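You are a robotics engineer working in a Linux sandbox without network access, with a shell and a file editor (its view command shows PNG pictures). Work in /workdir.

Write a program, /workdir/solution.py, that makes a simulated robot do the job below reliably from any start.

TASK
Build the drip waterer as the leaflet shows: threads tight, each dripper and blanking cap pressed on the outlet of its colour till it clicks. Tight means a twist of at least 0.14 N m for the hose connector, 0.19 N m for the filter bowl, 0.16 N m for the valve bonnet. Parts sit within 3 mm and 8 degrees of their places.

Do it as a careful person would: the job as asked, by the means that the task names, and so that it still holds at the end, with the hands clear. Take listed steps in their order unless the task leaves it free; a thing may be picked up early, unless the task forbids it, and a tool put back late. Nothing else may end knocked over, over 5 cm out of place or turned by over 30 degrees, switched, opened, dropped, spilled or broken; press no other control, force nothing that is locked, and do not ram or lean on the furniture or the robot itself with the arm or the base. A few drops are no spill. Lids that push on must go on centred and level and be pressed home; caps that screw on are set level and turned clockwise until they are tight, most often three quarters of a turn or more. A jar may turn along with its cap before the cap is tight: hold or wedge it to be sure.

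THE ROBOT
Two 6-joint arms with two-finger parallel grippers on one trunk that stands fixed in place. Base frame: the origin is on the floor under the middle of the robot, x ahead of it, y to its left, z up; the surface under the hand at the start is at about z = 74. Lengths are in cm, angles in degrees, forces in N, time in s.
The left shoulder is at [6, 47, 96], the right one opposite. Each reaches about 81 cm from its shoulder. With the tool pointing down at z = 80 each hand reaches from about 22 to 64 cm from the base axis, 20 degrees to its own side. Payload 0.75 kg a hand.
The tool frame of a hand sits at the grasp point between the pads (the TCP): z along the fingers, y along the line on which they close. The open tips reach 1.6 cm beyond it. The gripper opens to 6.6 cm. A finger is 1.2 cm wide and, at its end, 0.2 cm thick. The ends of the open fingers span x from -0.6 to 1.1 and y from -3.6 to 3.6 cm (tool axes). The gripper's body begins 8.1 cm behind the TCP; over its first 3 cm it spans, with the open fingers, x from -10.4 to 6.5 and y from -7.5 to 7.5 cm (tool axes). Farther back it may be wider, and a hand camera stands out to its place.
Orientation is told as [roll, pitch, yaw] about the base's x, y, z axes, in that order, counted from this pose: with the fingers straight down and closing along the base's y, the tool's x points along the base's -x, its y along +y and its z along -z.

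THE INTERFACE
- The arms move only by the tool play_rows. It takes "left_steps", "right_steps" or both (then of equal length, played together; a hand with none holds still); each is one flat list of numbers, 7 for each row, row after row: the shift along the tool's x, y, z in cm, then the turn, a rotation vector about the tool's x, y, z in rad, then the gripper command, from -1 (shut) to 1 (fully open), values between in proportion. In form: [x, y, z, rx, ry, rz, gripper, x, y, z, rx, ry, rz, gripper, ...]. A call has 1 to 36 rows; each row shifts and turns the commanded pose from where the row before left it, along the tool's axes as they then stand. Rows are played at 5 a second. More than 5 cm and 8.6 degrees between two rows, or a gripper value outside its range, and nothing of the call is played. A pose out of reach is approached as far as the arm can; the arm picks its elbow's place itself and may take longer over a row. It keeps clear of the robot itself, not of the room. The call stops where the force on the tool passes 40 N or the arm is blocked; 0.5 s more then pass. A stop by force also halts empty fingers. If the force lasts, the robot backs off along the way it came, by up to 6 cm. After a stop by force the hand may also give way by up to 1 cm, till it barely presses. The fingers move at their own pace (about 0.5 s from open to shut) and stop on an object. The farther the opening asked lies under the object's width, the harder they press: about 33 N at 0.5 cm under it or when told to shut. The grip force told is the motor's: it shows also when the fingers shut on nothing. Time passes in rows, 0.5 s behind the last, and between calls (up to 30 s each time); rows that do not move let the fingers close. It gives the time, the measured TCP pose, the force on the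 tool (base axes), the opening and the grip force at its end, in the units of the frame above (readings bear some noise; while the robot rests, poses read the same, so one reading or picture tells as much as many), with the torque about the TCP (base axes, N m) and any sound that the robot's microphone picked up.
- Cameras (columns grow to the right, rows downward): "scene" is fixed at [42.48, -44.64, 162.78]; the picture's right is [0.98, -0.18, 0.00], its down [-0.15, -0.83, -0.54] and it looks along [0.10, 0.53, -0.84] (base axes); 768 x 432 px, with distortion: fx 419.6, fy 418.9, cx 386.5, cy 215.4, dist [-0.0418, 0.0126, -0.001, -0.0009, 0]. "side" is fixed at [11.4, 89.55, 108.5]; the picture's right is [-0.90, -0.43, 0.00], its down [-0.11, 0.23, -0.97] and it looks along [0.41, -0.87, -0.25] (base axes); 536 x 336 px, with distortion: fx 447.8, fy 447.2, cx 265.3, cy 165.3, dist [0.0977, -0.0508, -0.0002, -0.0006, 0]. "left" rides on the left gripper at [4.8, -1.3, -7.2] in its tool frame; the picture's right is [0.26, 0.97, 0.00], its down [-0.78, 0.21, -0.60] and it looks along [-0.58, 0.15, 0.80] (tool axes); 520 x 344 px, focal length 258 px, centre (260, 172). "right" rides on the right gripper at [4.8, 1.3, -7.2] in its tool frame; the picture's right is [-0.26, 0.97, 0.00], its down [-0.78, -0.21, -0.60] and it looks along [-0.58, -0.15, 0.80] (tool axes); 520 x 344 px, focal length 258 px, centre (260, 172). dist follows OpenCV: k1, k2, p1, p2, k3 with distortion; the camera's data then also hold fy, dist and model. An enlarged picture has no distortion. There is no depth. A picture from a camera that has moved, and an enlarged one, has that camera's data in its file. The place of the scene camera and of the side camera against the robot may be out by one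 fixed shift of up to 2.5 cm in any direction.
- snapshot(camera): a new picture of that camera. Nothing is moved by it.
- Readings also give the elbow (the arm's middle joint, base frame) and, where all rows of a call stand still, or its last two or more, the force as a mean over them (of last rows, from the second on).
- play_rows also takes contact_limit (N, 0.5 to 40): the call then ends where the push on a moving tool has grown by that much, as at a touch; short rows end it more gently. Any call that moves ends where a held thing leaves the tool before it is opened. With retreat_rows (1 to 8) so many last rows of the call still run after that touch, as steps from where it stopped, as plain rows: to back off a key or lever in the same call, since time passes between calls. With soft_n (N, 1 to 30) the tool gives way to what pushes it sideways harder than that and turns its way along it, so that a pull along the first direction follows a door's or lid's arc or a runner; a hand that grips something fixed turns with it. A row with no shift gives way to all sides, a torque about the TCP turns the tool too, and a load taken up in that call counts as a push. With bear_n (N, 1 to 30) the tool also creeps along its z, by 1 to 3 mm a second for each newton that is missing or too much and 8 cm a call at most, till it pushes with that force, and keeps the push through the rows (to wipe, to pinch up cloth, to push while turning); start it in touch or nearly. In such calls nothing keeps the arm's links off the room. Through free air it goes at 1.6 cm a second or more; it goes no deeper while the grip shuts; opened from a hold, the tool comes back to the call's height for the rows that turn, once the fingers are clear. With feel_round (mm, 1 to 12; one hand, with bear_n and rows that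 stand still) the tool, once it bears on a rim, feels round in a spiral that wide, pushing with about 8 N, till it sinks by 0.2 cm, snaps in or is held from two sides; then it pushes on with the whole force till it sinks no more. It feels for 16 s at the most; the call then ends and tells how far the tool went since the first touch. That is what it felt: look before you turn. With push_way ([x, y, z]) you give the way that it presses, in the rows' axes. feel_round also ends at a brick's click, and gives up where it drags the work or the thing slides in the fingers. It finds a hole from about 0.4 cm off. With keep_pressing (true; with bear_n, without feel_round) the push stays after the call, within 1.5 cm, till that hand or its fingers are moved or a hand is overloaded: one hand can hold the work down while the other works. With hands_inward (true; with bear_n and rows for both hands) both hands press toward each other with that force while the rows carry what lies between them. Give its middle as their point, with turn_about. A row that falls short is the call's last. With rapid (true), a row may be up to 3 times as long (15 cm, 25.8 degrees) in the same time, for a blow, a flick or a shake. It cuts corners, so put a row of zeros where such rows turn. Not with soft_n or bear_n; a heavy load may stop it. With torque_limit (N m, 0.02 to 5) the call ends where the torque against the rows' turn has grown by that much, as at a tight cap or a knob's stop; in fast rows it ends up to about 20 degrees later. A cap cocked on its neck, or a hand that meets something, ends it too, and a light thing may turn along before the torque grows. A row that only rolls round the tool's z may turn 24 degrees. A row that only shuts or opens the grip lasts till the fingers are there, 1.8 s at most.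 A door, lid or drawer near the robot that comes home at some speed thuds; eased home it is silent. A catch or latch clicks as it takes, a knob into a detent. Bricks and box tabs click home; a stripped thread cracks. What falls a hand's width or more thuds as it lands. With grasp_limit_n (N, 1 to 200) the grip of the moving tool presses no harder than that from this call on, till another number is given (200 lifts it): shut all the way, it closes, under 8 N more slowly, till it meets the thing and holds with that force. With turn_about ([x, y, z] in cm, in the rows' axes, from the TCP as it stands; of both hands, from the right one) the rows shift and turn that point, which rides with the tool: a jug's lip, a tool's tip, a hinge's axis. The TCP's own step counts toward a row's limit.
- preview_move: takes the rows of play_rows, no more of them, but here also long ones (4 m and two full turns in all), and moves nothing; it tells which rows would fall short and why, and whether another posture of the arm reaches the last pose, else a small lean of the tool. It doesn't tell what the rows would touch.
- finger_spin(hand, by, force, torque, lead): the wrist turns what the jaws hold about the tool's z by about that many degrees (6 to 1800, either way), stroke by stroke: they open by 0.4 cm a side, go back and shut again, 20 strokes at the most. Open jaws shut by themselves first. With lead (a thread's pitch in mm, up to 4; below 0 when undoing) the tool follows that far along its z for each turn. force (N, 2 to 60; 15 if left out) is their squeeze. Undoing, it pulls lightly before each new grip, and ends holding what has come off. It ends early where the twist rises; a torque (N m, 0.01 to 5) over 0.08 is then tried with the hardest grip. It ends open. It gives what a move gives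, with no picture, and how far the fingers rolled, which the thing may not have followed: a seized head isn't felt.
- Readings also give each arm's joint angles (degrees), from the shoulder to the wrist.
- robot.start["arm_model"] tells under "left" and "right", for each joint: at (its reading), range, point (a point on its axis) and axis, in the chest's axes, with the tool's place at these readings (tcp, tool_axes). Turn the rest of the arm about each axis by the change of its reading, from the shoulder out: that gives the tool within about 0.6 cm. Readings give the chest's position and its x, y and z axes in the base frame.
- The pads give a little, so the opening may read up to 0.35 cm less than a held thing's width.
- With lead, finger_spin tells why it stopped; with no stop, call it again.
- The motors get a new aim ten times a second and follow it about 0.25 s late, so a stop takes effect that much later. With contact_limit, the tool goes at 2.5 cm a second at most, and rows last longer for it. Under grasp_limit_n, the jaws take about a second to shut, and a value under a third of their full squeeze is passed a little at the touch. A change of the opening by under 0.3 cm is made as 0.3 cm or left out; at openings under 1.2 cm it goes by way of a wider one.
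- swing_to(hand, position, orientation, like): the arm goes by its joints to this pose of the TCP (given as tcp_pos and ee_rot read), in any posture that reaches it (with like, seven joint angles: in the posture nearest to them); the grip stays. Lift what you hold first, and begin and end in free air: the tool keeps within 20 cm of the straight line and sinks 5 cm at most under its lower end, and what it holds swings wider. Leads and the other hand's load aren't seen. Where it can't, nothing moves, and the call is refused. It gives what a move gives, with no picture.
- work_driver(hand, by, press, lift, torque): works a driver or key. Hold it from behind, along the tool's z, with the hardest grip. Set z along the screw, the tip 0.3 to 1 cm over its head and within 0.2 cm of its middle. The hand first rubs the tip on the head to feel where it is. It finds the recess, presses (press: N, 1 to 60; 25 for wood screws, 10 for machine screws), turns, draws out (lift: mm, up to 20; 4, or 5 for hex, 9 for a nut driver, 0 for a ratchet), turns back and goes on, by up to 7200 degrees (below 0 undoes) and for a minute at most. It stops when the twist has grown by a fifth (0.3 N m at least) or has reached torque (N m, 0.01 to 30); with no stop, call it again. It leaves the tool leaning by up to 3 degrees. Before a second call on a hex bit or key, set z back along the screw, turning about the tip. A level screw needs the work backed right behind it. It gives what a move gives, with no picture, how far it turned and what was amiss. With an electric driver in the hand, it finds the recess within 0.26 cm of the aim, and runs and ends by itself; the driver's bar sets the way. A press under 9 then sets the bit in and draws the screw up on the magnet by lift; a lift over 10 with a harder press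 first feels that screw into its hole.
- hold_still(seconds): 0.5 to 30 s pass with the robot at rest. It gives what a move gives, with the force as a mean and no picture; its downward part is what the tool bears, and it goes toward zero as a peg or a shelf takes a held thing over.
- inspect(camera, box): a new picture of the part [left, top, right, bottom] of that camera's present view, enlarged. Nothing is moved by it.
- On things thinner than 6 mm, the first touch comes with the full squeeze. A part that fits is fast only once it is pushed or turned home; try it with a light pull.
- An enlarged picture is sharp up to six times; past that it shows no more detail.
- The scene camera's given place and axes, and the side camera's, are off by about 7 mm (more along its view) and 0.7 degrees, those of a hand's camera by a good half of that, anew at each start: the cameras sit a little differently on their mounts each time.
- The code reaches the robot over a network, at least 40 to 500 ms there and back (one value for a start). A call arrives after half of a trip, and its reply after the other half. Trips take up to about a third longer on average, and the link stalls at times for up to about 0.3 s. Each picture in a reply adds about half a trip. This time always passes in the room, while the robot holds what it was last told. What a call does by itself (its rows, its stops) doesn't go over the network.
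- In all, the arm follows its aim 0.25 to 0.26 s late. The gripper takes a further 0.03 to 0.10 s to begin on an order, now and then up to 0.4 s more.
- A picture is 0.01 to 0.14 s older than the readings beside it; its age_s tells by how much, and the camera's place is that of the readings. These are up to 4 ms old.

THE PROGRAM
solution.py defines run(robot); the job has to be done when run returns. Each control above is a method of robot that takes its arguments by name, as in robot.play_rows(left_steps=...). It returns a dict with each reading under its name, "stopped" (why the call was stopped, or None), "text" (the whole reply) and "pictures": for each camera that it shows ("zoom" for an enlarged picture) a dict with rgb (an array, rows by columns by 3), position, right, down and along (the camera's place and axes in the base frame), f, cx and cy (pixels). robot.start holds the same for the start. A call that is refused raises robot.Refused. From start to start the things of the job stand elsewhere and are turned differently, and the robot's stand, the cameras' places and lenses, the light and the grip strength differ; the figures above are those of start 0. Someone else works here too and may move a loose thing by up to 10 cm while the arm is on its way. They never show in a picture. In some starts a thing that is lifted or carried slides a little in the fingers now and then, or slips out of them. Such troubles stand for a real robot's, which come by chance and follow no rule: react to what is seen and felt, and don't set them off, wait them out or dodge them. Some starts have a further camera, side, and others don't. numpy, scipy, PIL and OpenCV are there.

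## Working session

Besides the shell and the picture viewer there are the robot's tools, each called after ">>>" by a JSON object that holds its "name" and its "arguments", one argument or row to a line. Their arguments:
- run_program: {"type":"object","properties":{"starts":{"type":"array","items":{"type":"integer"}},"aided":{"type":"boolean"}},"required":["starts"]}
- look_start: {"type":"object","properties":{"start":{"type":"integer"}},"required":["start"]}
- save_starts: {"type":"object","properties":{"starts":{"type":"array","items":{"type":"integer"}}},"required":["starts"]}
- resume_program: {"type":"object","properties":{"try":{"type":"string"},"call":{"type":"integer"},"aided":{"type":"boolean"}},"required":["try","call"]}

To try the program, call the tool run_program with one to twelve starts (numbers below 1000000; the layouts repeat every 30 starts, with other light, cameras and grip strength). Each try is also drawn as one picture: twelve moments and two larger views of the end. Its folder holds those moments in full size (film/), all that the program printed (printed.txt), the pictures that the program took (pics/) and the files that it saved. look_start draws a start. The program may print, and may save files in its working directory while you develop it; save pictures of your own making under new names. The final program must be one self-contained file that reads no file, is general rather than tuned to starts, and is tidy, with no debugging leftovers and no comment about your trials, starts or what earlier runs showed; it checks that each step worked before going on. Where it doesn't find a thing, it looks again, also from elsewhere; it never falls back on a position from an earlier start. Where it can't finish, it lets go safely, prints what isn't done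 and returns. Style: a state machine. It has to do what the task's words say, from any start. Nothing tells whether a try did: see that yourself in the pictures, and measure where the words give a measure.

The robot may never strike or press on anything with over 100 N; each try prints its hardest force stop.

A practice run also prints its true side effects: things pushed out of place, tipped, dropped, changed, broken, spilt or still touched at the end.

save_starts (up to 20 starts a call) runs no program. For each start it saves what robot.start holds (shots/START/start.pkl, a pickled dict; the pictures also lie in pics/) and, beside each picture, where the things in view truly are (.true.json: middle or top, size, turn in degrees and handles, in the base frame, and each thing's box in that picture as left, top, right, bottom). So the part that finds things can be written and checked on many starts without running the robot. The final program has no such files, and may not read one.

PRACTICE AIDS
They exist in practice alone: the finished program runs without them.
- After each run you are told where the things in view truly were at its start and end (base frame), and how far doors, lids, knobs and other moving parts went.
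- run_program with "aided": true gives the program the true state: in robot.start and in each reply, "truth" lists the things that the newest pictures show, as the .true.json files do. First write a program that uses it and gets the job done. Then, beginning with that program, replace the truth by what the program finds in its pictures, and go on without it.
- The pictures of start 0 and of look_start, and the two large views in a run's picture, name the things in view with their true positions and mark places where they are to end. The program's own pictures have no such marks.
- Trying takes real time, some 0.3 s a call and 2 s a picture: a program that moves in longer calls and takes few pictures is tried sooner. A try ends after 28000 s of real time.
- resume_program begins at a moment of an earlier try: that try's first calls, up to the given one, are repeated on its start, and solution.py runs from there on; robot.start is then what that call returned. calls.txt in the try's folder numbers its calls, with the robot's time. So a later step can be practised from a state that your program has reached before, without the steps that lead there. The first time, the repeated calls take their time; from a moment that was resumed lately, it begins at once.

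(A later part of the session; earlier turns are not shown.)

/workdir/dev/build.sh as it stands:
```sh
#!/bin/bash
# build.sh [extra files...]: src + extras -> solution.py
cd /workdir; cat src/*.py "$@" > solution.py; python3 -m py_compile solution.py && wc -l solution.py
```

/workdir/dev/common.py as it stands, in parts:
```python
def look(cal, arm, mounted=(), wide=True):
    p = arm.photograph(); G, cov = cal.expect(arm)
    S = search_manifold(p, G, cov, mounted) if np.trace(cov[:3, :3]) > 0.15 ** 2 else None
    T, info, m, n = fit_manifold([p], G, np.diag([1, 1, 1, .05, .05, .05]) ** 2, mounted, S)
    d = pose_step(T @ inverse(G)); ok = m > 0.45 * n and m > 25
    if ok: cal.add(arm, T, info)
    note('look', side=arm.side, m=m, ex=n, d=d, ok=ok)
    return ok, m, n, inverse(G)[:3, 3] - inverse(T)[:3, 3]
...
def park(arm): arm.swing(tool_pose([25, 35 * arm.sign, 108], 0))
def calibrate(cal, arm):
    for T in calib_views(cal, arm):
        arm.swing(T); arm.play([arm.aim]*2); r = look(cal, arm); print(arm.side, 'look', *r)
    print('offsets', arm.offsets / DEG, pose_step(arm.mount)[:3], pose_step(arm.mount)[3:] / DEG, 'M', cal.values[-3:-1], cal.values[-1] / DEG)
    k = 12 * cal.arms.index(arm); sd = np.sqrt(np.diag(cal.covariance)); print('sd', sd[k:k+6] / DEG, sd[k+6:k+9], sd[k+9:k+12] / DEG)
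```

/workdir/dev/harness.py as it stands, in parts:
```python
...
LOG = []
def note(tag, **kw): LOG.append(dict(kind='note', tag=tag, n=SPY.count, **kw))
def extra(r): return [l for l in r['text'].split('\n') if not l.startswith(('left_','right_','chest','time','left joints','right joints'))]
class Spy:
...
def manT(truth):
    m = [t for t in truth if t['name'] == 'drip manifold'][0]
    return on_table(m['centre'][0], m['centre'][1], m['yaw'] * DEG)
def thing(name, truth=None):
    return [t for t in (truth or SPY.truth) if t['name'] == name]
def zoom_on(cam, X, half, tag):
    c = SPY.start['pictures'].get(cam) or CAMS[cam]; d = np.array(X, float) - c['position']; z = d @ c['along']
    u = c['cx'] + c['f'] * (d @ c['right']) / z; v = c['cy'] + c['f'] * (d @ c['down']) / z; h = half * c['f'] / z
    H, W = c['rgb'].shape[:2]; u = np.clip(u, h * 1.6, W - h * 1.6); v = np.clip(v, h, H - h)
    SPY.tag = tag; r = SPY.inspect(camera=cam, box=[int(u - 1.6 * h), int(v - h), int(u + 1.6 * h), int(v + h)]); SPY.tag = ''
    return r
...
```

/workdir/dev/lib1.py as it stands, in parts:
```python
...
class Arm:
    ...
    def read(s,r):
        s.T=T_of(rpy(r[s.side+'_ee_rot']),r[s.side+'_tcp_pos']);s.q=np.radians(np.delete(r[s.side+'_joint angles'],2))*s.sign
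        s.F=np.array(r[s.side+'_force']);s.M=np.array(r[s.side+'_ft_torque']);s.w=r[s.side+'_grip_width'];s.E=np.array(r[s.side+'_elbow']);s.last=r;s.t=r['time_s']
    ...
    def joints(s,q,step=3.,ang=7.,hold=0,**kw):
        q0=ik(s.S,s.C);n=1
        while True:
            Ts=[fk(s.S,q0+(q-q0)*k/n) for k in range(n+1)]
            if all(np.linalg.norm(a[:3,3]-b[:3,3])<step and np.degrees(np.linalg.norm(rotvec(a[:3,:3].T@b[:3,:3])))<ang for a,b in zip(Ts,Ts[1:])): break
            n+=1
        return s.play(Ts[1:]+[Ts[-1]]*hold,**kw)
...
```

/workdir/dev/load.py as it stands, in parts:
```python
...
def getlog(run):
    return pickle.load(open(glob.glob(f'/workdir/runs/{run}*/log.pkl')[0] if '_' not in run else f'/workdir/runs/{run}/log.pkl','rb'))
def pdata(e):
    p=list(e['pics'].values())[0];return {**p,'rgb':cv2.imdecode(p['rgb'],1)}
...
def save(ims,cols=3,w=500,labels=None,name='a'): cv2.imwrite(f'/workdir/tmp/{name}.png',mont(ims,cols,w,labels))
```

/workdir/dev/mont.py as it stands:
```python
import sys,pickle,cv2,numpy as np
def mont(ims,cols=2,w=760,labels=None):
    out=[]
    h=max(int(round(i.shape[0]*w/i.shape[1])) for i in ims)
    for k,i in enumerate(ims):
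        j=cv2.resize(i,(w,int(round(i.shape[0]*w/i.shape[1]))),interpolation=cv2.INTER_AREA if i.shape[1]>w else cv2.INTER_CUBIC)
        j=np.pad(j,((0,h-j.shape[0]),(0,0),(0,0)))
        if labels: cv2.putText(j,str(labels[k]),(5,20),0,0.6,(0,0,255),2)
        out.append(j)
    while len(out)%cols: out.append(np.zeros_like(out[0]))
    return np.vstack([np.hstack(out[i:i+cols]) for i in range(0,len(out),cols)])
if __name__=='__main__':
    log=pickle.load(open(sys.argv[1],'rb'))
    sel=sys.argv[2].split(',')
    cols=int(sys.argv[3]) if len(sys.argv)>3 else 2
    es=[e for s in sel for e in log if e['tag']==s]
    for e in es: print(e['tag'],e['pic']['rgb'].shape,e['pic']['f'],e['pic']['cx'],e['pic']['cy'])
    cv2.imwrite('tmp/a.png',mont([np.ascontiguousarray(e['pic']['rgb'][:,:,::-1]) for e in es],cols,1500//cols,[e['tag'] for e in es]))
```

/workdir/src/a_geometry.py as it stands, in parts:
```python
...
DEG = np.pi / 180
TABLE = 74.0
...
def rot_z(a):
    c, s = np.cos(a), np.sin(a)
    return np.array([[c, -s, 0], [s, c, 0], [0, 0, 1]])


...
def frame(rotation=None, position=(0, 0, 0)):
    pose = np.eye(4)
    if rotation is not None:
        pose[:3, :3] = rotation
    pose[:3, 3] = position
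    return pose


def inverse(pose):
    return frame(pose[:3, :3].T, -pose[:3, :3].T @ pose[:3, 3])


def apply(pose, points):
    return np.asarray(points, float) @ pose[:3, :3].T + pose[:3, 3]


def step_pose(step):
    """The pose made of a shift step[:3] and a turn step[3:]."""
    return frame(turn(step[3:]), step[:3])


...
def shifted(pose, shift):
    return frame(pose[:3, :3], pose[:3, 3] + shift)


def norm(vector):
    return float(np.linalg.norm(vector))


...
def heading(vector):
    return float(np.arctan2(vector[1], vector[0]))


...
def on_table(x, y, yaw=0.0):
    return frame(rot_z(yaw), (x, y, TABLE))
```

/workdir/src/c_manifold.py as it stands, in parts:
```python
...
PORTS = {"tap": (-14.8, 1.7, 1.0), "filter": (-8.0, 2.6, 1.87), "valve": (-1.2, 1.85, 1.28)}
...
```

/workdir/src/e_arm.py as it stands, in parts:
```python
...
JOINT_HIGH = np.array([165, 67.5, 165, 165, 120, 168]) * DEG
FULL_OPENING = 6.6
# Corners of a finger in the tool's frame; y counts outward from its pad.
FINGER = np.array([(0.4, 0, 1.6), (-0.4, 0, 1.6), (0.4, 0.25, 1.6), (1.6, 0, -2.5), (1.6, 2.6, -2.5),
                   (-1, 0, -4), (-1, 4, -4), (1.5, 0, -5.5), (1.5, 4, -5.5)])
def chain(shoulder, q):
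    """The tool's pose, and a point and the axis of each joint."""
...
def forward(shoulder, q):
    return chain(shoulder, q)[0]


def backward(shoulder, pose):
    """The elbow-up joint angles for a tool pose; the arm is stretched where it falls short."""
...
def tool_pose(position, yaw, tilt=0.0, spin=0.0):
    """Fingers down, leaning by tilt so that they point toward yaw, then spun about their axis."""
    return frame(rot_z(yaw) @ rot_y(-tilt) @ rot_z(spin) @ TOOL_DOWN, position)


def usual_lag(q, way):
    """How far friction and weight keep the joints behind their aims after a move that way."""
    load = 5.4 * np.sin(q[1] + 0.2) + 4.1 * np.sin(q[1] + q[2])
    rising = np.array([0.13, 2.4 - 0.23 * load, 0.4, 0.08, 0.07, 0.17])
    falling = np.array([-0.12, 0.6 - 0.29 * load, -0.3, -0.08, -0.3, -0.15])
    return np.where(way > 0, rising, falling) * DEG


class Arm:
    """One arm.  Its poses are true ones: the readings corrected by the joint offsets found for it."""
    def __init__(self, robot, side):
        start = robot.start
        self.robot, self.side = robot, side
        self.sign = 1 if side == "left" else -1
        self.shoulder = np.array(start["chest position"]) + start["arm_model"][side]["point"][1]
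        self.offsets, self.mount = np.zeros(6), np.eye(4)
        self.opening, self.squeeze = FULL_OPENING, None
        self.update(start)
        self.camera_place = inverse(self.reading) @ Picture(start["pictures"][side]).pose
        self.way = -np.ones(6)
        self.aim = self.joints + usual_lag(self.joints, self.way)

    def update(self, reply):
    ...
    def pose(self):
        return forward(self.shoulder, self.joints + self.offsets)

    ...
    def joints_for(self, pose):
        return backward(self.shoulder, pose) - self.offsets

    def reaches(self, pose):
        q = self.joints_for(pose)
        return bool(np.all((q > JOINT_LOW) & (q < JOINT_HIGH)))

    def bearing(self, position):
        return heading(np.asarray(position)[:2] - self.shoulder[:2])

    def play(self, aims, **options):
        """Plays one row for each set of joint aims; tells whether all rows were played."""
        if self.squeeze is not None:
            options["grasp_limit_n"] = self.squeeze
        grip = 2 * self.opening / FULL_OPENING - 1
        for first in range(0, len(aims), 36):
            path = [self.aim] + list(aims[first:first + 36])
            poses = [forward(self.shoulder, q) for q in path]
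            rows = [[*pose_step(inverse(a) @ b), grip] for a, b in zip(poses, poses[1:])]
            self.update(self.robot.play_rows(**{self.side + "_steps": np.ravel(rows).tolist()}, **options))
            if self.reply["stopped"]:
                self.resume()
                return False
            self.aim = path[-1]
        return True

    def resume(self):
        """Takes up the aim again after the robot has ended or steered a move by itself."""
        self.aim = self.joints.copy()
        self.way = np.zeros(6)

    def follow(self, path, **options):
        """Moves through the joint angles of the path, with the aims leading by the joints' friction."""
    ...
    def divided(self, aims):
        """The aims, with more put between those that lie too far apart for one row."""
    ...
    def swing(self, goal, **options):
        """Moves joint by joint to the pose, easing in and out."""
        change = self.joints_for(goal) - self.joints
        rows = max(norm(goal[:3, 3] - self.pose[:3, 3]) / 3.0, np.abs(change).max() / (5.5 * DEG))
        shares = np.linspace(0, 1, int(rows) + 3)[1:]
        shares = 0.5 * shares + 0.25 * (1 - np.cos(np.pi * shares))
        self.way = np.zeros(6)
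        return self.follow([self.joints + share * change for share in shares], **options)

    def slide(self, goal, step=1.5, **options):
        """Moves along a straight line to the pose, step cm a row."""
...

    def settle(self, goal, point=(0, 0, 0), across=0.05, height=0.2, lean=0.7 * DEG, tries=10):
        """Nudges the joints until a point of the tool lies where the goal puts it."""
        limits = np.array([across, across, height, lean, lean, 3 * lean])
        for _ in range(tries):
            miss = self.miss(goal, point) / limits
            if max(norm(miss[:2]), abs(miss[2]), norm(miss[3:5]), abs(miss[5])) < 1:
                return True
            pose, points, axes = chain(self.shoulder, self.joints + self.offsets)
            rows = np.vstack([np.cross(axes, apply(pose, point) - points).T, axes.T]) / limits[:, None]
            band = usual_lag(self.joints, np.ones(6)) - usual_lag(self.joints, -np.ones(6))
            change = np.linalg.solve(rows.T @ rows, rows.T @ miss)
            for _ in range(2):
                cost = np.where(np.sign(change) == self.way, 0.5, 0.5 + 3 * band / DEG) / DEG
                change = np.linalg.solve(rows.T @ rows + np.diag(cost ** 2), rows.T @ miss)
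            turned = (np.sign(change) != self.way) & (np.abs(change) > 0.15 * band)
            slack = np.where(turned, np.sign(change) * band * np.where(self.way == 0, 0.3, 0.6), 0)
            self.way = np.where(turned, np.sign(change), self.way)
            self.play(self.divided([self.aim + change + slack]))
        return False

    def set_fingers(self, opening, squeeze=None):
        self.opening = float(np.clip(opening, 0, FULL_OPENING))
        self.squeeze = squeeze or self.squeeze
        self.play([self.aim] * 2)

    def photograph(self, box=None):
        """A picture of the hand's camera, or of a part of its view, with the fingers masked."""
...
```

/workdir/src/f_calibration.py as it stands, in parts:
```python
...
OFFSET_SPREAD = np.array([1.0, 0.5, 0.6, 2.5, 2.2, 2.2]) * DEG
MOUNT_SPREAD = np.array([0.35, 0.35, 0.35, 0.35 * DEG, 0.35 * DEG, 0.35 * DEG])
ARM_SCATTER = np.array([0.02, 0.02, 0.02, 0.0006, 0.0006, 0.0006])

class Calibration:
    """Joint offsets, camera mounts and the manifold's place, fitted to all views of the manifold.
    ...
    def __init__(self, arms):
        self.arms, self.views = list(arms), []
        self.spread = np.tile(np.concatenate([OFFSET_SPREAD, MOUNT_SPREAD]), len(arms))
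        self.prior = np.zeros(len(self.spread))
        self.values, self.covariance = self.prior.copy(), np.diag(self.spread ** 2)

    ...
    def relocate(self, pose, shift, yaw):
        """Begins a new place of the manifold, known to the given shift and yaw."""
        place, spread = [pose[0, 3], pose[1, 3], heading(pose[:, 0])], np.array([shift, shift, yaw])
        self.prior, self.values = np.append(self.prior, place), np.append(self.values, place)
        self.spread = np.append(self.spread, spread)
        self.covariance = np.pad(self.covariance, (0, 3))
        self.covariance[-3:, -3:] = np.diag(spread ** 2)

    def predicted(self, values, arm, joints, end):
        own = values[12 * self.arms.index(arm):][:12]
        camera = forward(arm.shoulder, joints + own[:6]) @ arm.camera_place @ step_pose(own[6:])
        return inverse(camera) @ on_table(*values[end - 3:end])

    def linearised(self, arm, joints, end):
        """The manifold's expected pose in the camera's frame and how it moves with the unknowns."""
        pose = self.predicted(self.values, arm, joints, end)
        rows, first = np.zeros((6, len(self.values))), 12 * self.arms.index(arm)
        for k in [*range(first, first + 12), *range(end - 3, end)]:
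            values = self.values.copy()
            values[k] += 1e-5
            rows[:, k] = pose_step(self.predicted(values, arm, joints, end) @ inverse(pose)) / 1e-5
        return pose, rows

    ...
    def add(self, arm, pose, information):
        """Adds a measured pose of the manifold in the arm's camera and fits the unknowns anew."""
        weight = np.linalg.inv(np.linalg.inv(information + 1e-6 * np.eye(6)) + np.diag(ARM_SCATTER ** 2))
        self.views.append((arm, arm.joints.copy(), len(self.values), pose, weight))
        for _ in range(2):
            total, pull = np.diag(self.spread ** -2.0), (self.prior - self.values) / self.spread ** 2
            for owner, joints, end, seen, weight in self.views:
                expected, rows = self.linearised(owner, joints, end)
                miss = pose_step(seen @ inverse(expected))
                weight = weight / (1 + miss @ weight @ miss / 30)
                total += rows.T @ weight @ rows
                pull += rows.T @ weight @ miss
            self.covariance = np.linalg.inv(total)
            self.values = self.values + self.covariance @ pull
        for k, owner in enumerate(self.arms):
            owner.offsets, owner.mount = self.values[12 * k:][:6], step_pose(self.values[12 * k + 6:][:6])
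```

```bash
cd /workdir; python3 - <<'E'
import re
s=open('src/e_arm.py').read()
s=s.replace('''    rising = np.array([0.13, 2.4 - 0.23 * load, 0.4, 0.08, 0.07, 0.17])
    falling = np.array([-0.12, 0.6 - 0.29 * load, -0.3, -0.08, -0.3, -0.15])''','''    rising = np.array([0.17, 1.3 - 0.18 * load, 0.5, 0.1, 0.25, 0.25])
    falling = np.array([-0.17, -0.2 - 0.26 * load, -0.5, -0.1, -0.35, -0.25])''')
s=s.replace('''        self.offsets, self.mount = np.zeros(6), np.eye(4)''','''        self.base, self.offsets, self.mount = self.shoulder, np.zeros(6), np.eye(4)''')
s=s.replace('''        self.way = -np.ones(6)
        self.aim = self.joints + usual_lag(self.joints, self.way)
''','''        self.resume()
''')
s=s.replace('''        self.aim = self.joints.copy()
        self.way = np.zeros(6)
''','''        self.aim = self.joints - (0, sag, 0, 0, 0, 0)
        self.way = np.zeros(6)
''').replace('def resume(self):','def resume(self, sag=0.0):').replace('''        self.resume()

    def update''','''        self.resume(0.75 * DEG)

    def update''')
s=s.replace('return forward(self.shoulder, self.joints + self.offsets)','return forward(self.base, self.joints + self.offsets)').replace('backward(self.shoulder, pose) - self.offsets','backward(self.base, pose) - self.offsets').replace('chain(self.shoulder, self.joints + self.offsets)','chain(self.base, self.joints + self.offsets)')
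open('src/e_arm.py','w').write(s)
s=open('src/f_calibration.py').read()
s=s.replace('ARM_SCATTER =','BASE_SPREAD = np.array([0.5, 0.5, 0.5])\nARM_SCATTER =').replace('[OFFSET_SPREAD, MOUNT_SPREAD]','[OFFSET_SPREAD, MOUNT_SPREAD, BASE_SPREAD]').replace('twelve','fifteen')
s=s.replace('''        own = values[12 * self.arms.index(arm):][:12]
        camera = forward(arm.shoulder, joints + own[:6]) @ arm.camera_place @ step_pose(own[6:])''','''        own = values[15 * self.arms.index(arm):][:15]
        camera = forward(arm.shoulder + own[12:], joints + own[:6]) @ arm.camera_place @ step_pose(own[6:12])''')
s=s.replace('12 * self.arms.index(arm)','15 * self.arms.index(arm)').replace('first + 12','first + 15')
s=s.replace('''        for _ in range(2):
            total''','''        for robust in (0, 1):
            total''').replace('(1 + miss @ weight @ miss / 30)','(1 + robust * (miss @ weight @ miss) / 30)')
s=s.replace('''            owner.offsets, owner.mount = self.values[12 * k:][:6], step_pose(self.values[12 * k + 6:][:6])''','''            own = self.values[15 * k:][:15]
            owner.offsets, owner.mount, owner.base = own[:6], step_pose(own[6:12]), owner.shoulder + own[12:]''')
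open('src/f_calibration.py','w').write(s)
s=open('dev/common.py').read()
s=s.replace('k = 12 * cal','k = 15 * cal').replace("'M', cal","'base', arm.base - arm.shoulder, 'M', cal").replace("r = look(cal, arm); print(arm.side, 'look', *r)","r = look(cal, arm); print(r[1], r[2], '%.2f' % norm(r[3]), end=' | ')")
open('dev/common.py','w').write(s)
E
cat >> dev/harness.py <<'E'
import base64, zlib, io
class _P(pickle.Pickler):
    def persistent_id(s, o):
        if o is SPY: return 'spy'
        if isinstance(o, type) and globals().get(o.__name__) is o and o.__module__ == Spy.__module__: return o.__name__
class _U(pickle.Unpickler):
    def persistent_load(s, i): return SPY if i == 'spy' else globals()[i]
def checkpoint(tag, obj):
    b = io.BytesIO(); _P(b).dump(obj); LOG.append(dict(kind='check', tag=tag, n=SPY.count, blob=base64.b64encode(zlib.compress(b.getvalue())).decode(), truth=SPY.truth, cams=cams()))
def cams(): return globals().get('CAMS') or {k: {**p, 'rgb': np.zeros(p['rgb'].shape[:2] + (0,))} for k, p in SPY.start['pictures'].items()}
def restore():
    SPY.count = RESUME['n']; SPY.truth = pickle.loads(RESUME['truth']); globals()['CAMS'] = pickle.loads(RESUME['cams'])
    return _U(io.BytesIO(zlib.decompress(base64.b64decode(RESUME['blob'])))).load()
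E
sed -i "s/c = SPY.start\['pictures'\].get(cam) or CAMS\[cam\]/c = cams()[cam]/" dev/harness.py
cat > dev/resume.py <<'E'
import sys,pickle,glob
log=pickle.load(open(f'/workdir/runs/{sys.argv[1]}/log.pkl','rb'));cs=[e for e in log if e['kind']=='check']
if len(sys.argv)<3: print([(i,e['tag'],e['n']) for i,e in enumerate(cs)]);sys.exit()
e=cs[int(sys.argv[2])] if sys.argv[2].lstrip('-').isdigit() else [e for e in cs if e['tag']==sys.argv[2]][-1]
open('/workdir/tmp/resume.py','w').write('RESUME = '+repr(dict(n=e['n'],blob=e['blob'],truth=pickle.dumps(e['truth']),cams=pickle.dumps(e['cams'])))+'\n');print(e['tag'],'call',e['n'])
E
cat > tmp/e1.py <<'E'
def main(robot):
    L, R = Arm(robot, 'left'), Arm(robot, 'right'); cal = Calibration([L, R]); M = manT(robot.start['truth']); cal.relocate(M, 0.04, 0.3 * DEG)
    park(R)
    if M[1, 3] > 14:
        calibrate(cal, L); park(L); calibrate(cal, R); park(R); checkpoint('cal', (L, R, cal)); return
    rng = np.random.default_rng(0); T = tool_pose([50, 22, 87], -.5)
    L.swing(shifted(T, [0, 0, 6])); L.slide(T); a0 = L.aim.copy()
    A = np.array([.6, 0, -1.5, .8, 1.5, 1]) * DEG
    for name, seq in (('outback', [1, 1, .66, .33, 0]), ('fast', [1, 0]), ('big', [2, 2, 1, 0]), ('slow', [1, .8, .6, .4, .3, .2, .1, 0]), ('dither', [.7, -.6, .5, -.45, .4, -.35, .3, -.25, .2, -.15, .1, 0]), ('dither2', [.6, -.45, .3, -.15, 0])):
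        D = []
        for k in range(14):
            a = a0 + rng.normal(size=6) * [.1, 0, .3, .3, .3, .3] * DEG; L.play([a + A * s for s in seq]); D.append(np.concatenate([(a - L.joints) / DEG, forward(L.shoulder, a)[:3, 3] - L.reading[:3, 3]]))
        print(name, np.mean(D, 0)[:6], np.std(D, 0))
E
dev/build.sh dev/harness.py dev/common.py tmp/e1.py
```

```text
745 solution.py
```

>>> {"name": "run_program", "arguments": {
  "starts": [2,26],
  "aided": true
}}

```text
start 2: the program ran to its end; ended at 155 s after 87 calls; force stops 0; side effects: none; picture: runs/011_start2/film.png
truly, at the start (base frame, cm): drip manifold middle [51.2, 9.6, 77.5], turned -89.0 degrees; filter screen middle [37.4, 35.7, 76.6], turned -84.0 degrees; valve piston middle [67.4, 31.6, 75.7], turned -56.0 degrees; valve spring middle [54.5, 41.6, 75.0], turned -55.0 degrees; filter bowl middle [52.9, 49.8, 77.1], turned -105.0 degrees; valve bonnet middle [65.1, 51.5, 76.5], turned -92.0 degrees; hose connector middle [46.9, 36.9, 76.1], turned -118.0 degrees; blue dripper middle [59.4, -22.1, 75.5], turned -108.0 degrees; yellow dripper middle [48.2, -13.4, 75.5], turned -118.0 degrees; green dripper middle [47.6, -28.2, 75.5], turned -120.0 degrees; red dripper middle [41.5, -11.4, 75.5], turned -67.0 degrees; blanking cap middle [55.8, -17.4, 74.9], turned -102.0 degrees; blanking cap middle [55.2, -31.1, 74.9], turned -73.0 degrees
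truly, at the end (base frame, cm): drip manifold middle [51.2, 9.6, 77.5], turned -89.0 degrees; filter screen middle [37.4, 35.7, 76.6], turned -84.0 degrees; valve piston middle [67.4, 31.6, 75.7], turned -56.0 degrees; valve spring middle [54.5, 41.6, 75.0], turned -55.0 degrees; filter bowl middle [52.9, 49.8, 77.1], turned -105.0 degrees; valve bonnet middle [65.1, 51.5, 76.5], turned -92.0 degrees; hose connector middle [46.9, 36.9, 76.1], turned -118.0 degrees; blue dripper middle [59.4, -22.1, 75.5], turned -108.0 degrees; yellow dripper middle [48.2, -13.4, 75.5], turned -118.0 degrees; green dripper middle [47.6, -28.2, 75.5], turned -120.0 degrees; red dripper middle [41.5, -11.4, 75.5], turned -67.0 degrees; blanking cap middle [55.8, -17.4, 74.9], turned -102.0 degrees; blanking cap middle [55.2, -31.1, 74.9], turned -73.0 degrees; drip waterer leaflet middle [79.1, 1.7, 87.3], turned -104.0 degrees
outback [-0.15 -0.67  0.73 -0.19 -0.56 -0.13] [0.05 0.07 0.15 0.09 0.15 0.09 0.03 0.02 0.07]
fast [-0.18 -0.82  0.61 -0.19 -0.56 -0.18] [0.06 0.03 0.22 0.11 0.25 0.17 0.08 0.06 0.12]
big [-0.17 -0.84  0.48 -0.27 -0.43 -0.12] [0.05 0.03 0.21 0.09 0.23 0.14 0.04 0.04 0.1 ]
slow [-0.21 -0.83  0.41 -0.13 -0.5  -0.07] [0.06 0.03 0.18 0.08 0.16 0.11 0.05 0.06 0.08]
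dither [-0.12 -0.7  -0.45  0.11 -0.16  0.15] [0.05 0.06 0.11 0.1  0.16 0.13 0.06 0.04 0.07]
dither2 [-0.18 -0.58 -0.52  0.19  0.05  0.06] [0.06 0.04 0.17 0.08 0.18 0.1  0.07 0.06 0.07]

start 26: the program ran to its end; ended at 104 s after 57 calls; force stops 0; side effects: none; picture: runs/011_start26/film.png
truly, at the start (base frame, cm): drip manifold middle [49.4, 15.0, 77.5], turned -86.0 degrees; filter screen middle [55.1, 40.6, 76.6], turned -98.0 degrees; valve piston middle [63.3, 40.8, 75.7], turned -96.0 degrees; valve spring middle [53.4, 50.9, 75.0], turned -125.0 degrees; filter bowl middle [40.2, 54.9, 77.1], turned -57.0 degrees; valve bonnet middle [68.5, 54.6, 76.5], turned -116.0 degrees; hose connector middle [36.2, 27.8, 76.1], turned -130.0 degrees; blue dripper middle [64.0, -14.6, 75.5], turned -129.0 degrees; yellow dripper middle [36.4, -4.5, 75.5], turned -71.0 degrees; green dripper middle [39.8, -14.6, 75.5], turned -73.0 degrees; red dripper middle [48.7, -12.0, 75.5], turned -92.0 degrees; blanking cap middle [56.8, -11.9, 74.9], turned -61.0 degrees; blanking cap middle [51.5, -20.6, 74.9], turned -85.0 degrees
truly, at the end (base frame, cm): drip manifold middle [49.4, 15.0, 77.5], turned -86.0 degrees; filter screen middle [55.1, 40.6, 76.6], turned -98.0 degrees; valve piston middle [63.3, 40.8, 75.7], turned -96.0 degrees; valve spring middle [53.4, 50.9, 75.0], turned -125.0 degrees; filter bowl middle [40.2, 54.9, 77.1], turned -57.0 degrees; valve bonnet middle [68.5, 54.6, 76.5], turned -116.0 degrees; hose connector middle [36.2, 27.8, 76.1], turned -130.0 degrees; blue dripper middle [64.0, -14.6, 75.5], turned -129.0 degrees; yellow dripper middle [36.4, -4.5, 75.5], turned -71.0 degrees; green dripper middle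 [39.8, -14.6, 75.5], turned -73.0 degrees; red dripper middle [48.7, -12.0, 75.5], turned -92.0 degrees; blanking cap middle [56.8, -11.9, 74.9], turned -61.0 degrees; blanking cap middle [51.5, -20.6, 74.9], turned -85.0 degrees
190 224 0.47 | 142 178 0.16 | 175 217 0.07 | 160 219 0.20 | 160 196 0.06 | 128 150 0.12 | 200 220 0.03 | 199 236 0.10 | 181 215 0.09 | offsets [-0.22  0.04 -0.11  1.92  0.35  0.56] [-0.06 -0.01 -0.14] [-0.2  -0.15 -0.09] base [-0.21 -0.42 -0.37] M [49.4 15. ] -86.13792973882623
sd [0.27 0.09 0.13 0.04 0.1  0.37] [0.04 0.04 0.06] [0.04 0.21 0.28]
183 229 1.06 | 243 309 0.25 | 205 253 0.36 | 242 286 0.18 | 253 313 0.13 | 239 287 0.01 | 231 286 0.05 | 186 231 0.05 | 232 266 0.05 | offsets [-0.47 -0.06  0.02  0.94 -0.02 -1.38] [-0.8   0.1   0.09] [-0.39  0.18  0.17] base [-0.16  0.09 -0.5 ] M [49.4 15. ] -86.04359165301562
sd [0.22 0.14 0.18 0.05 0.13 0.37] [0.04 0.06 0.09] [0.05 0.21 0.28]
```

```bash
cd /workdir; python3 - <<'E'
s=open('src/e_arm.py').read()
a=s.index('    def settle(');b=s.index('    def set_fingers')
s=s[:a]+'''    def push(self, shift, step=0.3, **options):
        """Shifts the aim along a straight line, as it stands: friction and contact forces stay as they are."""
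        pose, count = self.pose, int(norm(shift) / step) + 1
        lag = self.aim - self.joints
        return self.play([self.joints_for(shifted(pose, np.multiply(shift, k / count))) + lag
                          for k in range(1, count + 1)], **options)

    def settle(self, goal, point=(0, 0, 0), across=0.05, height=0.2, tries=8):
        """Brings a point of the tool to where the goal puts it, coming from above each time.

        The joints stick and slip, so each try backs off and comes in from the same side."""
        limits = np.array([across, across, height, 0.6 * DEG, 0.6 * DEG, 2 * DEG])
        target, self.way = self.joints_for(goal), -np.sign(BACK_OFF)
        aim = target + usual_lag(target, self.way)
        for attempt in range(tries):
            self.play(self.divided([aim + share * BACK_OFF for share in (1, 1, 0.7, 0.45, 0.2, 0)]))
            miss = self.miss(goal, point) / limits
            if max(norm(miss[:2]), abs(miss[2]), norm(miss[3:5]) / 1.5) < 1 + 0.1 * attempt:
                return True
            aim = aim + (target - self.joints) * (1.0, 0.7, 0.5)[min(attempt, 2)]
        return False

'''+s[b:]
s=s.replace('FULL_OPENING = 6.6\n','FULL_OPENING = 6.6\nBACK_OFF = np.array([0.6, -2.8, -1.5, 0.8, 1.8, 1.0]) * DEG\n')
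s=s.replace('''        return self.follow([self.joints + share * change for share in shares], **options)
''','''        if not self.follow([self.joints + share * change for share in shares], **options):
            return False
        doubt = self.joints + usual_lag(self.joints, change) - self.aim
        self.aim = self.aim + np.where(np.abs(change) > 4 * DEG, doubt - np.clip(doubt, -0.3 * DEG, 0.3 * DEG), 0)
        return True
''')
open('src/e_arm.py','w').write(s)
E
cat >> dev/common.py <<'E'
HEIGHT = {'filter screen': 5.2, 'valve piston': 3.4, 'valve spring': 2.0, 'filter bowl': 6.2, 'valve bonnet': 5.1, 'hose connector': 4.3, 'blanking cap': 1.8}
def st(arm, tag):
    print(tag, 't', SPY.time, 'p', arm.pose[:3, 3], 'w', arm.width, 'gf', arm.reply.get(arm.side + '_gripper_force'), 'F', arm.force.round(), extra(arm.reply))
def rel(cal, name, near=None):
    ts = thing(name)
    if near is not None: ts = sorted(ts, key=lambda t: norm(np.array(t['centre'][:2]) - near[:2]))
    if not ts: return None
    t = ts[0]; return apply(inverse(cal.manifold), t['centre']), t['tilt'], t['yaw'], t['foot_top_z']
def shot(arm, tag, box=None):
    SPY.tag = tag; p = arm.photograph(box); SPY.tag = ''; note('pose', side=arm.side, pose=arm.pose, cam=arm.camera, w=arm.width); return p
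def pick(arm, name, xy, h, opening, squeeze, tilt=0, spin=0):
    p = np.array([xy[0], xy[1], TABLE + h]); yaw = arm.bearing(p)
    while not arm.reaches(tool_pose(p, yaw, tilt * DEG)) or not arm.reaches(tool_pose(p + [0, 0, 5], yaw, tilt * DEG)): tilt += 2
    T = tool_pose(p, yaw + spin * DEG, tilt * DEG); arm.opening = opening
    arm.swing(shifted(T, -T[:3, 2] * 14)); shot(arm, name + ' far')
    up = max(3, HEIGHT.get(name, 3.1) - h + 2.2)
    arm.slide(shifted(T, [0, 0, up + 1])); ok = arm.settle(shifted(T, [0, 0, up]), across=.08); shot(arm, name + ' near')
    arm.push(T[:3, 3] - arm.pose[:3, 3], .5); print('tilt', tilt, ok, 'miss', arm.miss(T, (0, 0, 0))[:3]); shot(arm, name + ' around')
    arm.set_fingers(0, squeeze); st(arm, 'gripped'); held = inverse(arm.pose) @ on_table(*xy)
    arm.slide(shifted(arm.pose, [0, 0, 92 - p[2]]), 2); shot(arm, name + ' held'); print('held', held[:3, 3], thing(name)[0]['tilt'] if thing(name) else None)
    return held
def over(arm, cal, held, xy, z, spin=0):
    p = apply(cal.manifold, [xy[0], xy[1], z]); T = frame(None, p) @ inverse(held); y = heading(-T[:3, 0])
    return frame(rot_z(arm.bearing(p) + spin * DEG - y), p) @ inverse(held)
def true_held(arm, name, held, near=None):
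    t = sorted(thing(name), key=lambda t: norm(np.array(t['centre']) - arm.pose[:3, 3]))[0]; H = HEIGHT.get(name, 3.1)
    d = np.array(t['centre']) - apply(arm.pose @ held, [0, 0, H / 2]); print('in hand off', d, 'tilt', t['tilt'])
    return shifted(held, arm.pose[:3, :3].T @ d)
def hover(arm, cal, name, held, xy, z, off=(0, 0), spin=0, mounted=()):
    G = over(arm, cal, held, xy, z + 2.5, spin); arm.swing(shifted(G, [0, 0, 3])); arm.slide(G)
    SPY.tag = name + ' hover'; print('look', *look(cal, arm, mounted)); SPY.tag = ''; note('pose', side=arm.side, pose=arm.pose, cam=arm.camera, w=arm.width)
    held = true_held(arm, name, held)
    G = over(arm, cal, held, np.add(xy, off), z, spin); n = SPY.count; ok = arm.settle(G, held[:3, 3]); print('settle', ok, SPY.count - n, arm.miss(G, held[:3, 3])[:3])
    return held
def foot(arm, cal, held): return apply(inverse(cal.manifold) @ arm.pose, held[:3, 3])
def peek(cal, name, xy, tag):
    zoom_on('side', apply(cal.manifold, [xy[0], xy[1], 7]), 5, tag); print(tag, rel(cal, name, apply(cal.manifold, [xy[0], xy[1], 7])))
E
cat > tmp/e1.py <<'E'
def main(robot):
    L, R, cal = restore(); t0 = {t['name']: t['centre'][:2] for t in START}
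    for name, port, h, op, sq, depth in (('filter screen', 'filter', 4.4, 4.5, 10, 2.6), ('valve piston', 'valve', 3.1, 3.5, 12, 1.3), ('valve spring', 'valve', 2.6, 3.2, 6, 0.9)):
        xy = (PORTS[port][0], 0)
        held = pick(L, name, t0[name], h, op, sq); checkpoint(name + ' held', (L, R, cal, held))
        held = hover(L, cal, name, held, xy, 7.0); checkpoint(name + ' hover', (L, R, cal, held)); peek(cal, name, xy, 'hover')
        for k in range(int((depth + .35) / .4) + 1):
            L.push([0, 0, -.4], .15); print(' foot', foot(L, cal, held), L.force.round(), extra(L.reply))
        peek(cal, name, xy, 'in'); L.set_fingers(L.width + 1.0); L.slide(shifted(L.pose, [0, 0, 6])); peek(cal, name, xy, 'free'); shot(L, name + ' done')
        checkpoint(name + ' done', (L, R, cal))
E
cat > dev/startinfo.py <<'E'
import sys,json,glob
T={}
for f in glob.glob(f'/workdir/shots/{int(sys.argv[1])%30}/pics/*.true.json'):
    d=json.load(open(f))
    for t in (d if isinstance(d,list) else d.get('things',d.get('truth'))): T[(t['name'],round(t['centre'][0]),round(t['centre'][1]))]=dict(name=t['name'],centre=t['centre'])
open('/workdir/tmp/resume.py','a').write('START = '+repr(list(T.values()))+'\n')
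E
python3 dev/resume.py 011_start26 cal; python3 dev/startinfo.py 26; dev/build.sh dev/harness.py dev/common.py tmp/resume.py tmp/e1.py; tail -2 runs/011_start26/calls.txt
```

```text
cal call 57
788 solution.py
56 99.8 s snapshot
57 104.2 s play_rows
```

>>> {"name": "resume_program", "arguments": {
  "try": "011_start26",
  "call": 57,
  "aided": true
}}

```text
start 26: the program ran to its end; ended at 244 s after 96 calls; force stops 0; side effects: none; picture: runs/012_start26/film.png
truly, at the start (base frame, cm): drip manifold middle [49.4, 15.0, 77.5], turned -86.0 degrees; filter screen middle [55.1, 40.6, 76.6], turned -98.0 degrees; valve piston middle [63.3, 40.8, 75.7], turned -96.0 degrees; valve spring middle [53.4, 50.9, 75.0], turned -125.0 degrees; filter bowl middle [40.2, 54.9, 77.1], turned -57.0 degrees; valve bonnet middle [68.5, 54.6, 76.5], turned -116.0 degrees; hose connector middle [36.2, 27.8, 76.1], turned -130.0 degrees; blue dripper middle [64.0, -14.6, 75.5], turned -129.0 degrees; yellow dripper middle [36.4, -4.5, 75.5], turned -71.0 degrees; green dripper middle [39.8, -14.6, 75.5], turned -73.0 degrees; red dripper middle [48.7, -12.0, 75.5], turned -92.0 degrees; blanking cap middle [56.8, -11.9, 74.9], turned -61.0 degrees; blanking cap middle [51.5, -20.6, 74.9], turned -85.0 degrees
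truly, at the end (base frame, cm): drip manifold middle [49.4, 15.0, 77.5], turned -86.0 degrees; filter screen middle [48.9, 22.9, 82.4], turned -127.0 degrees; valve piston middle [49.4, 16.2, 81.5], turned -124.0 degrees; valve spring middle [49.3, 16.2, 83.2], turned -150.0 degrees; filter bowl middle [40.2, 54.9, 77.1], turned -57.0 degrees; valve bonnet middle [68.5, 54.6, 76.5], turned -116.0 degrees; hose connector middle [36.2, 27.8, 76.1], turned -130.0 degrees; blue dripper middle [64.0, -14.6, 75.5], turned -129.0 degrees; yellow dripper middle [36.4, -4.5, 75.5], turned -71.0 degrees; green dripper middle [39.8, -14.6, 75.5], turned -73.0 degrees; red dripper middle [48.7, -12.0, 75.5], turned -92.0 degrees; blanking cap middle [56.8, -11.9, 74.9], turned -61.0 degrees; blanking cap middle [51.5, -20.6, 74.9], turned -85.0 degrees; drip waterer leaflet middle [80.6, 14.1, 87.3], turned -78.0 degrees
tilt 0 True miss [ 0.05  0.08 -0.18]
gripped t 122.6 p [54.92 40.38 78.38] w 2.73 gf 7.8 F [2. 1. 6.] []
held [-0.17  0.25  4.38] 0
look True 68 80 [-0.06 -0.08 -0.02]
in hand off [-0.25 -0.06 -0.06] tilt 0
settle True 4 [ 0.   -0.    0.01]
hover (array([-8.02, -0.05,  9.6 ]), 1, -126.0, [80.9, 86.2])
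 foot [-7.98  0.02  6.59] [1. 0. 4.] []
 foot [-7.97  0.01  6.34] [ 2. -1.  3.] []
 foot [-7.98 -0.05  5.84] [-0.  0.  3.] []
 foot [-7.9   0.09  5.74] [ 3. -0. 11.] []
 foot [-7.86  0.15  5.69] [ 1.  0. 11.] []
 foot [-7.84  0.22  5.49] [ 1. -0. 12.] []
 foot [-7.78  0.28  5.17] [ 0.  0. 12.] []
 foot [-7.75  0.32  4.68] [-1.  1. 12.] []
in (array([-7.91,  0.05,  8.4 ]), 0, -127.0, [79.8, 85.0])
free (array([-7.91,  0.05,  8.4 ]), 0, -127.0, [79.8, 85.0])
tilt 0 True miss [ 0.16 -0.02  0.19]
gripped t 169.0 p [63.11 40.76 76.67] w 1.71 gf 9.1 F [-18.   3.   1.] []
held [-0.23  0.06  2.66] 1
look True 80 94 [ 0.01 -0.    0.01]
in hand off [-0.09  0.12 -0.11] tilt 0
settle False 8 [ 0.03 -0.14  0.03]
hover (array([-1.4, -0. ,  8.7]), 0, -126.0, [81.0, 84.4])
 foot [-1.23  0.02  6.72] [ 2. -1.  2.] []
 foot [-1.21  0.02  6.28] [ 2. -1.  2.] []
 foot [-1.21  0.01  5.78] [ 6. -4.  3.] []
 foot [-1.19  0.02  5.76] [ 3. -1.  9.] []
 foot [-1.18  0.04  5.74] [-0.  0. 11.] []
in (array([-1.2 , -0.02,  7.5 ]), 0, -126.0, [79.8, 83.2])
free (array([-1.2 , -0.02,  7.5 ]), 0, -126.0, [79.8, 83.2])
tilt 0 True miss [0.11 0.04 0.04]
gripped t 218.6 p [53.29 50.85 76.4 ] w 1.44 gf 7.9 F [4. 1. 6.] []
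held [-0.12  0.04  2.4 ] 0
look True 78 89 [ 0.01 -0.02  0.  ]
in hand off [-0.1   0.18 -0.1 ] tilt 0
settle True 4 [-0.03 -0.02 -0.04]
hover (array([-1.31, -0.11,  9.2 ]), 1, -148.0, [82.2, 84.2])
 foot [-1.2   0.06  7.02] [ 6. -2. 16.] []
 foot [-1.18  0.09  7.02] [-1.  4. 19.] []
 foot [-1.13  0.16  7.  ] [ 2.  1. 24.] []
 foot [-1.12  0.17  6.99] [-0.  3. 28.] []
in (array([-1.2 , -0.02,  9.2 ]), 0, -148.0, [82.2, 84.2])
free (array([-1.2 , -0.02,  9.2 ]), 0, -150.0, [82.2, 84.2])
```

```bash
cd /workdir; cat > dev/show.py <<'E'
exec(open('/workdir/dev/load.py').read())
import re
log=getlog(sys.argv[1]);es=[e for e in log if e.get('pics')]
sel=sys.argv[2]
if re.fullmatch(r'[\d,\-]+',sel):
    ns=[];
    for p in sel.split(','):
        a=p.split('-');ns+=list(range(int(a[0]),int(a[-1])+1))
    es=[e for e in es if e['n'] in ns]
else: es=[e for e in es if re.search(sel,e['tag'])]
cols=int(sys.argv[3]) if len(sys.argv)>3 else 3;es=es[:int(sys.argv[4]) if len(sys.argv)>4 else 12]
save([np.ascontiguousarray(pdata(e)['rgb'][:,:,::-1]) for e in es],cols,1560//cols,[f"{e['n']} {e['tag']}" for e in es])
E
rm -f tmp/a.png; python3 dev/show.py 012 'near|around| hover|^free' 3
```

```text
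(no output)
```

View /workdir/tmp/a.png

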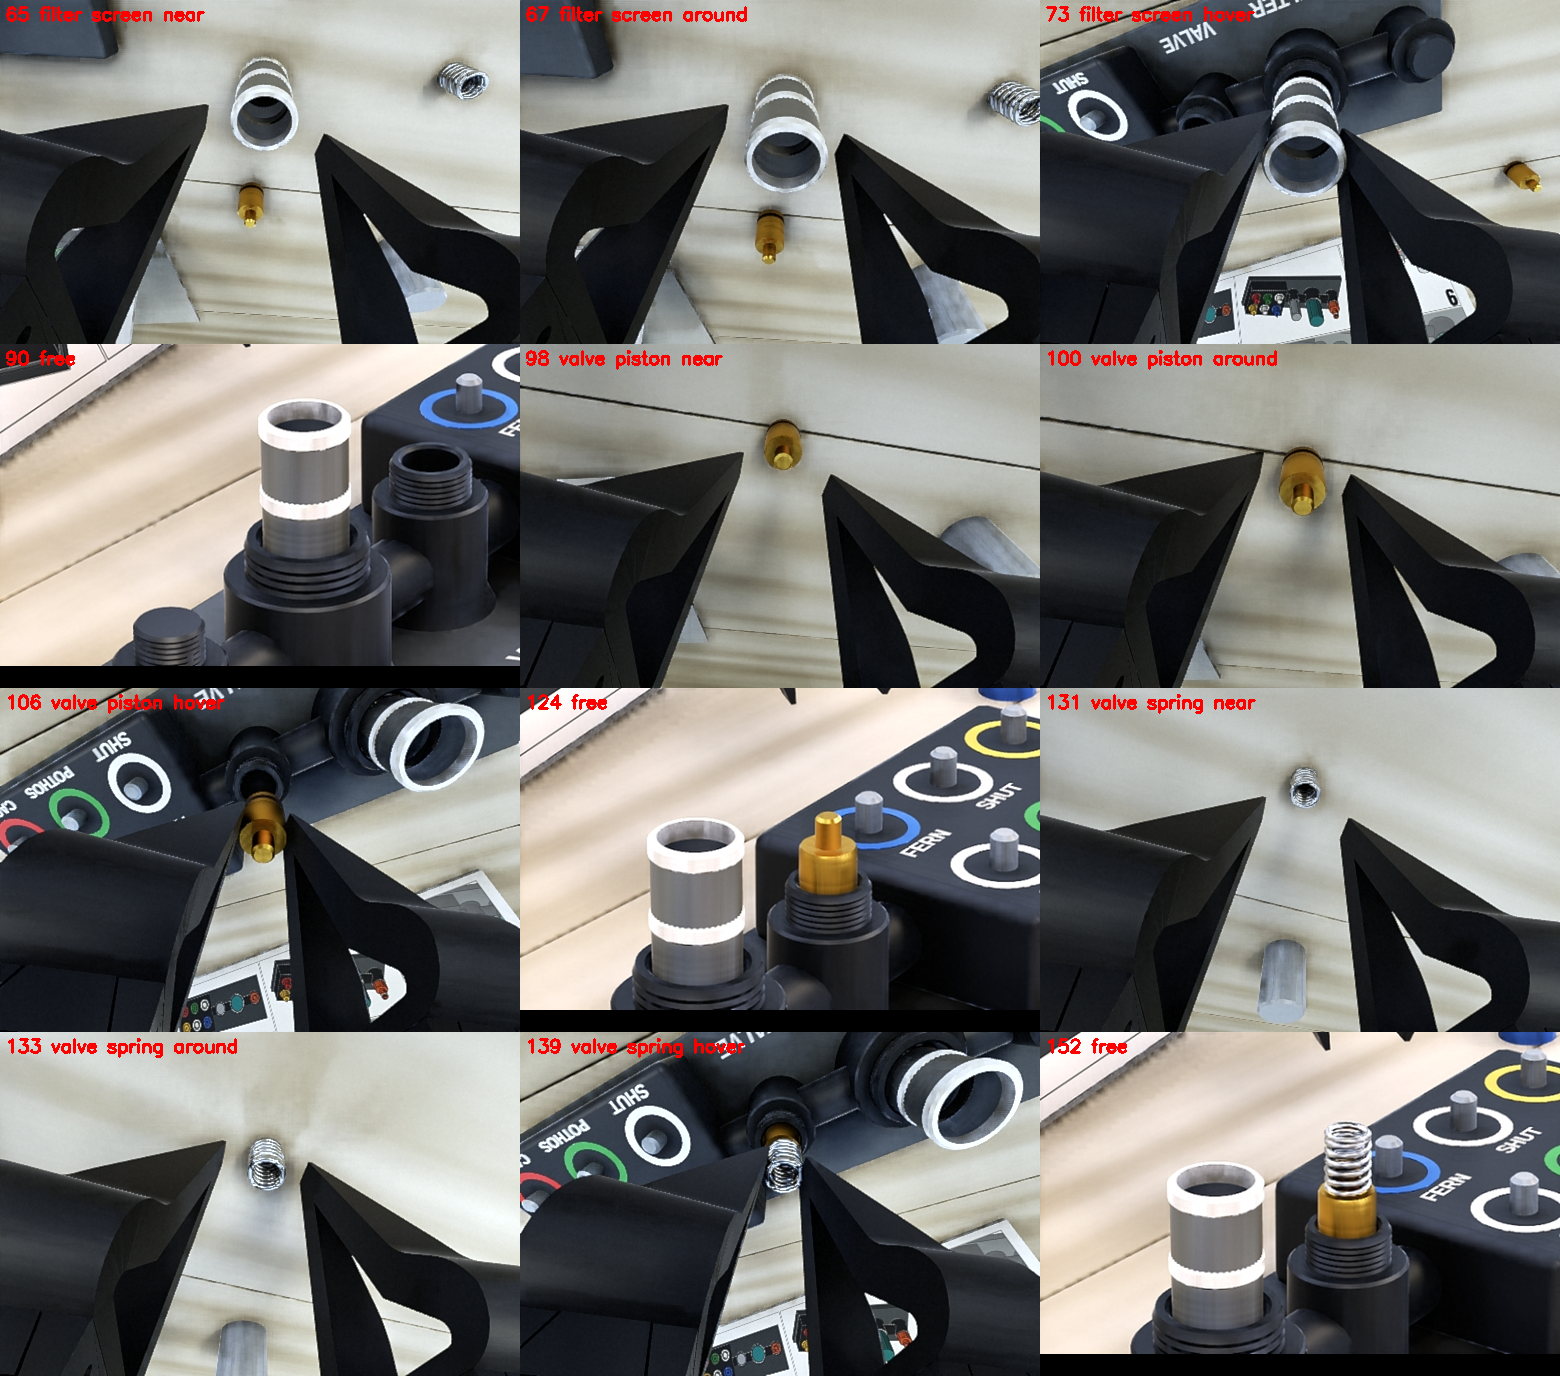

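```bash
cd /workdir; cat >> dev/common.py <<'E'
def put(arm, held, xy):
    p = np.array([xy[0], xy[1], TABLE]); T = frame(None, p) @ inverse(held); G = frame(rot_z(arm.bearing(p) - heading(-T[:3, 0])), p) @ inverse(held)
    arm.swing(shifted(G, [0, 0, 8])); arm.slide(shifted(G, [0, 0, 1])); arm.push(G[:3, 3] - arm.pose[:3, 3] - [0, 0, .3]); st(arm, 'put')
    arm.set_fingers(arm.width + 1.5); arm.slide(shifted(arm.pose, [0, 0, 8]))
def spin(arm, **kw):
    r = SPY.finger_spin(hand=arm.side, **kw); arm.update(r); arm.resume(); arm.opening = arm.width; st(arm, 'spin'); print('   q6', arm.joints[5] / DEG)
E
cat > tmp/e1.py <<'E'
def main(robot):
    L, R, cal = restore(); t0 = {t['name']: t['centre'][:2] for t in START}
    for name, port, h, op, z0 in (('filter bowl', 'filter', 5.0, 6.6, 11.3), ('valve bonnet', 'valve', 4.2, 5.6, 10.5), ('hose connector', 'tap', 2.1, 5.2, 7.0)):
        xy = (PORTS[port][0], 0)
        held = pick(L, name, t0[name], h, op, 25)
        if name == 'valve bonnet':
            put(L, held, (48, 45)); shot(L, 'put'); print(thing(name)); held = pick(L, name, thing(name)[0]['centre'][:2], h, op, 25)
        checkpoint(name + ' held', (L, R, cal, held))
        held = hover(L, cal, name, held, xy, z0); checkpoint(name + ' hover', (L, R, cal, held)); peek(cal, name, xy, 'hover')
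        if z0 > 8:
            G = over(L, cal, held, xy, 7.2); L.push(G[:3, 3] - L.pose[:3, 3], .5); print(' foot', foot(L, cal, held), L.force.round(), extra(L.reply))
        for k in range(4):
            L.push([0, 0, -.35], .15); print(' foot', foot(L, cal, held), L.force.round(), extra(L.reply))
        peek(cal, name, xy, 'in'); checkpoint(name + ' in', (L, R, cal, held))
        for k in range(5):
            spin(L, by=360, lead=2.5, torque=0.25); peek(cal, name, xy, 'spun')
            if k > 0 and 'no stop' not in L.reply['text'] and thing(name)[0]['foot_top_z'][0] < 79.65: break
        L.set_fingers(op); L.slide(shifted(L.pose, [0, 0, 6])); peek(cal, name, xy, 'free'); shot(L, name + ' done')
        checkpoint(name + ' done', (L, R, cal))
E
python3 dev/resume.py 012_start26 -1; python3 dev/startinfo.py 26; dev/build.sh dev/harness.py dev/common.py tmp/resume.py tmp/e1.py; tail -2 runs/012_start26/calls.txt
```

```text
valve spring done call 153
803 solution.py
152 243.3 s inspect
153 243.6 s snapshot
```

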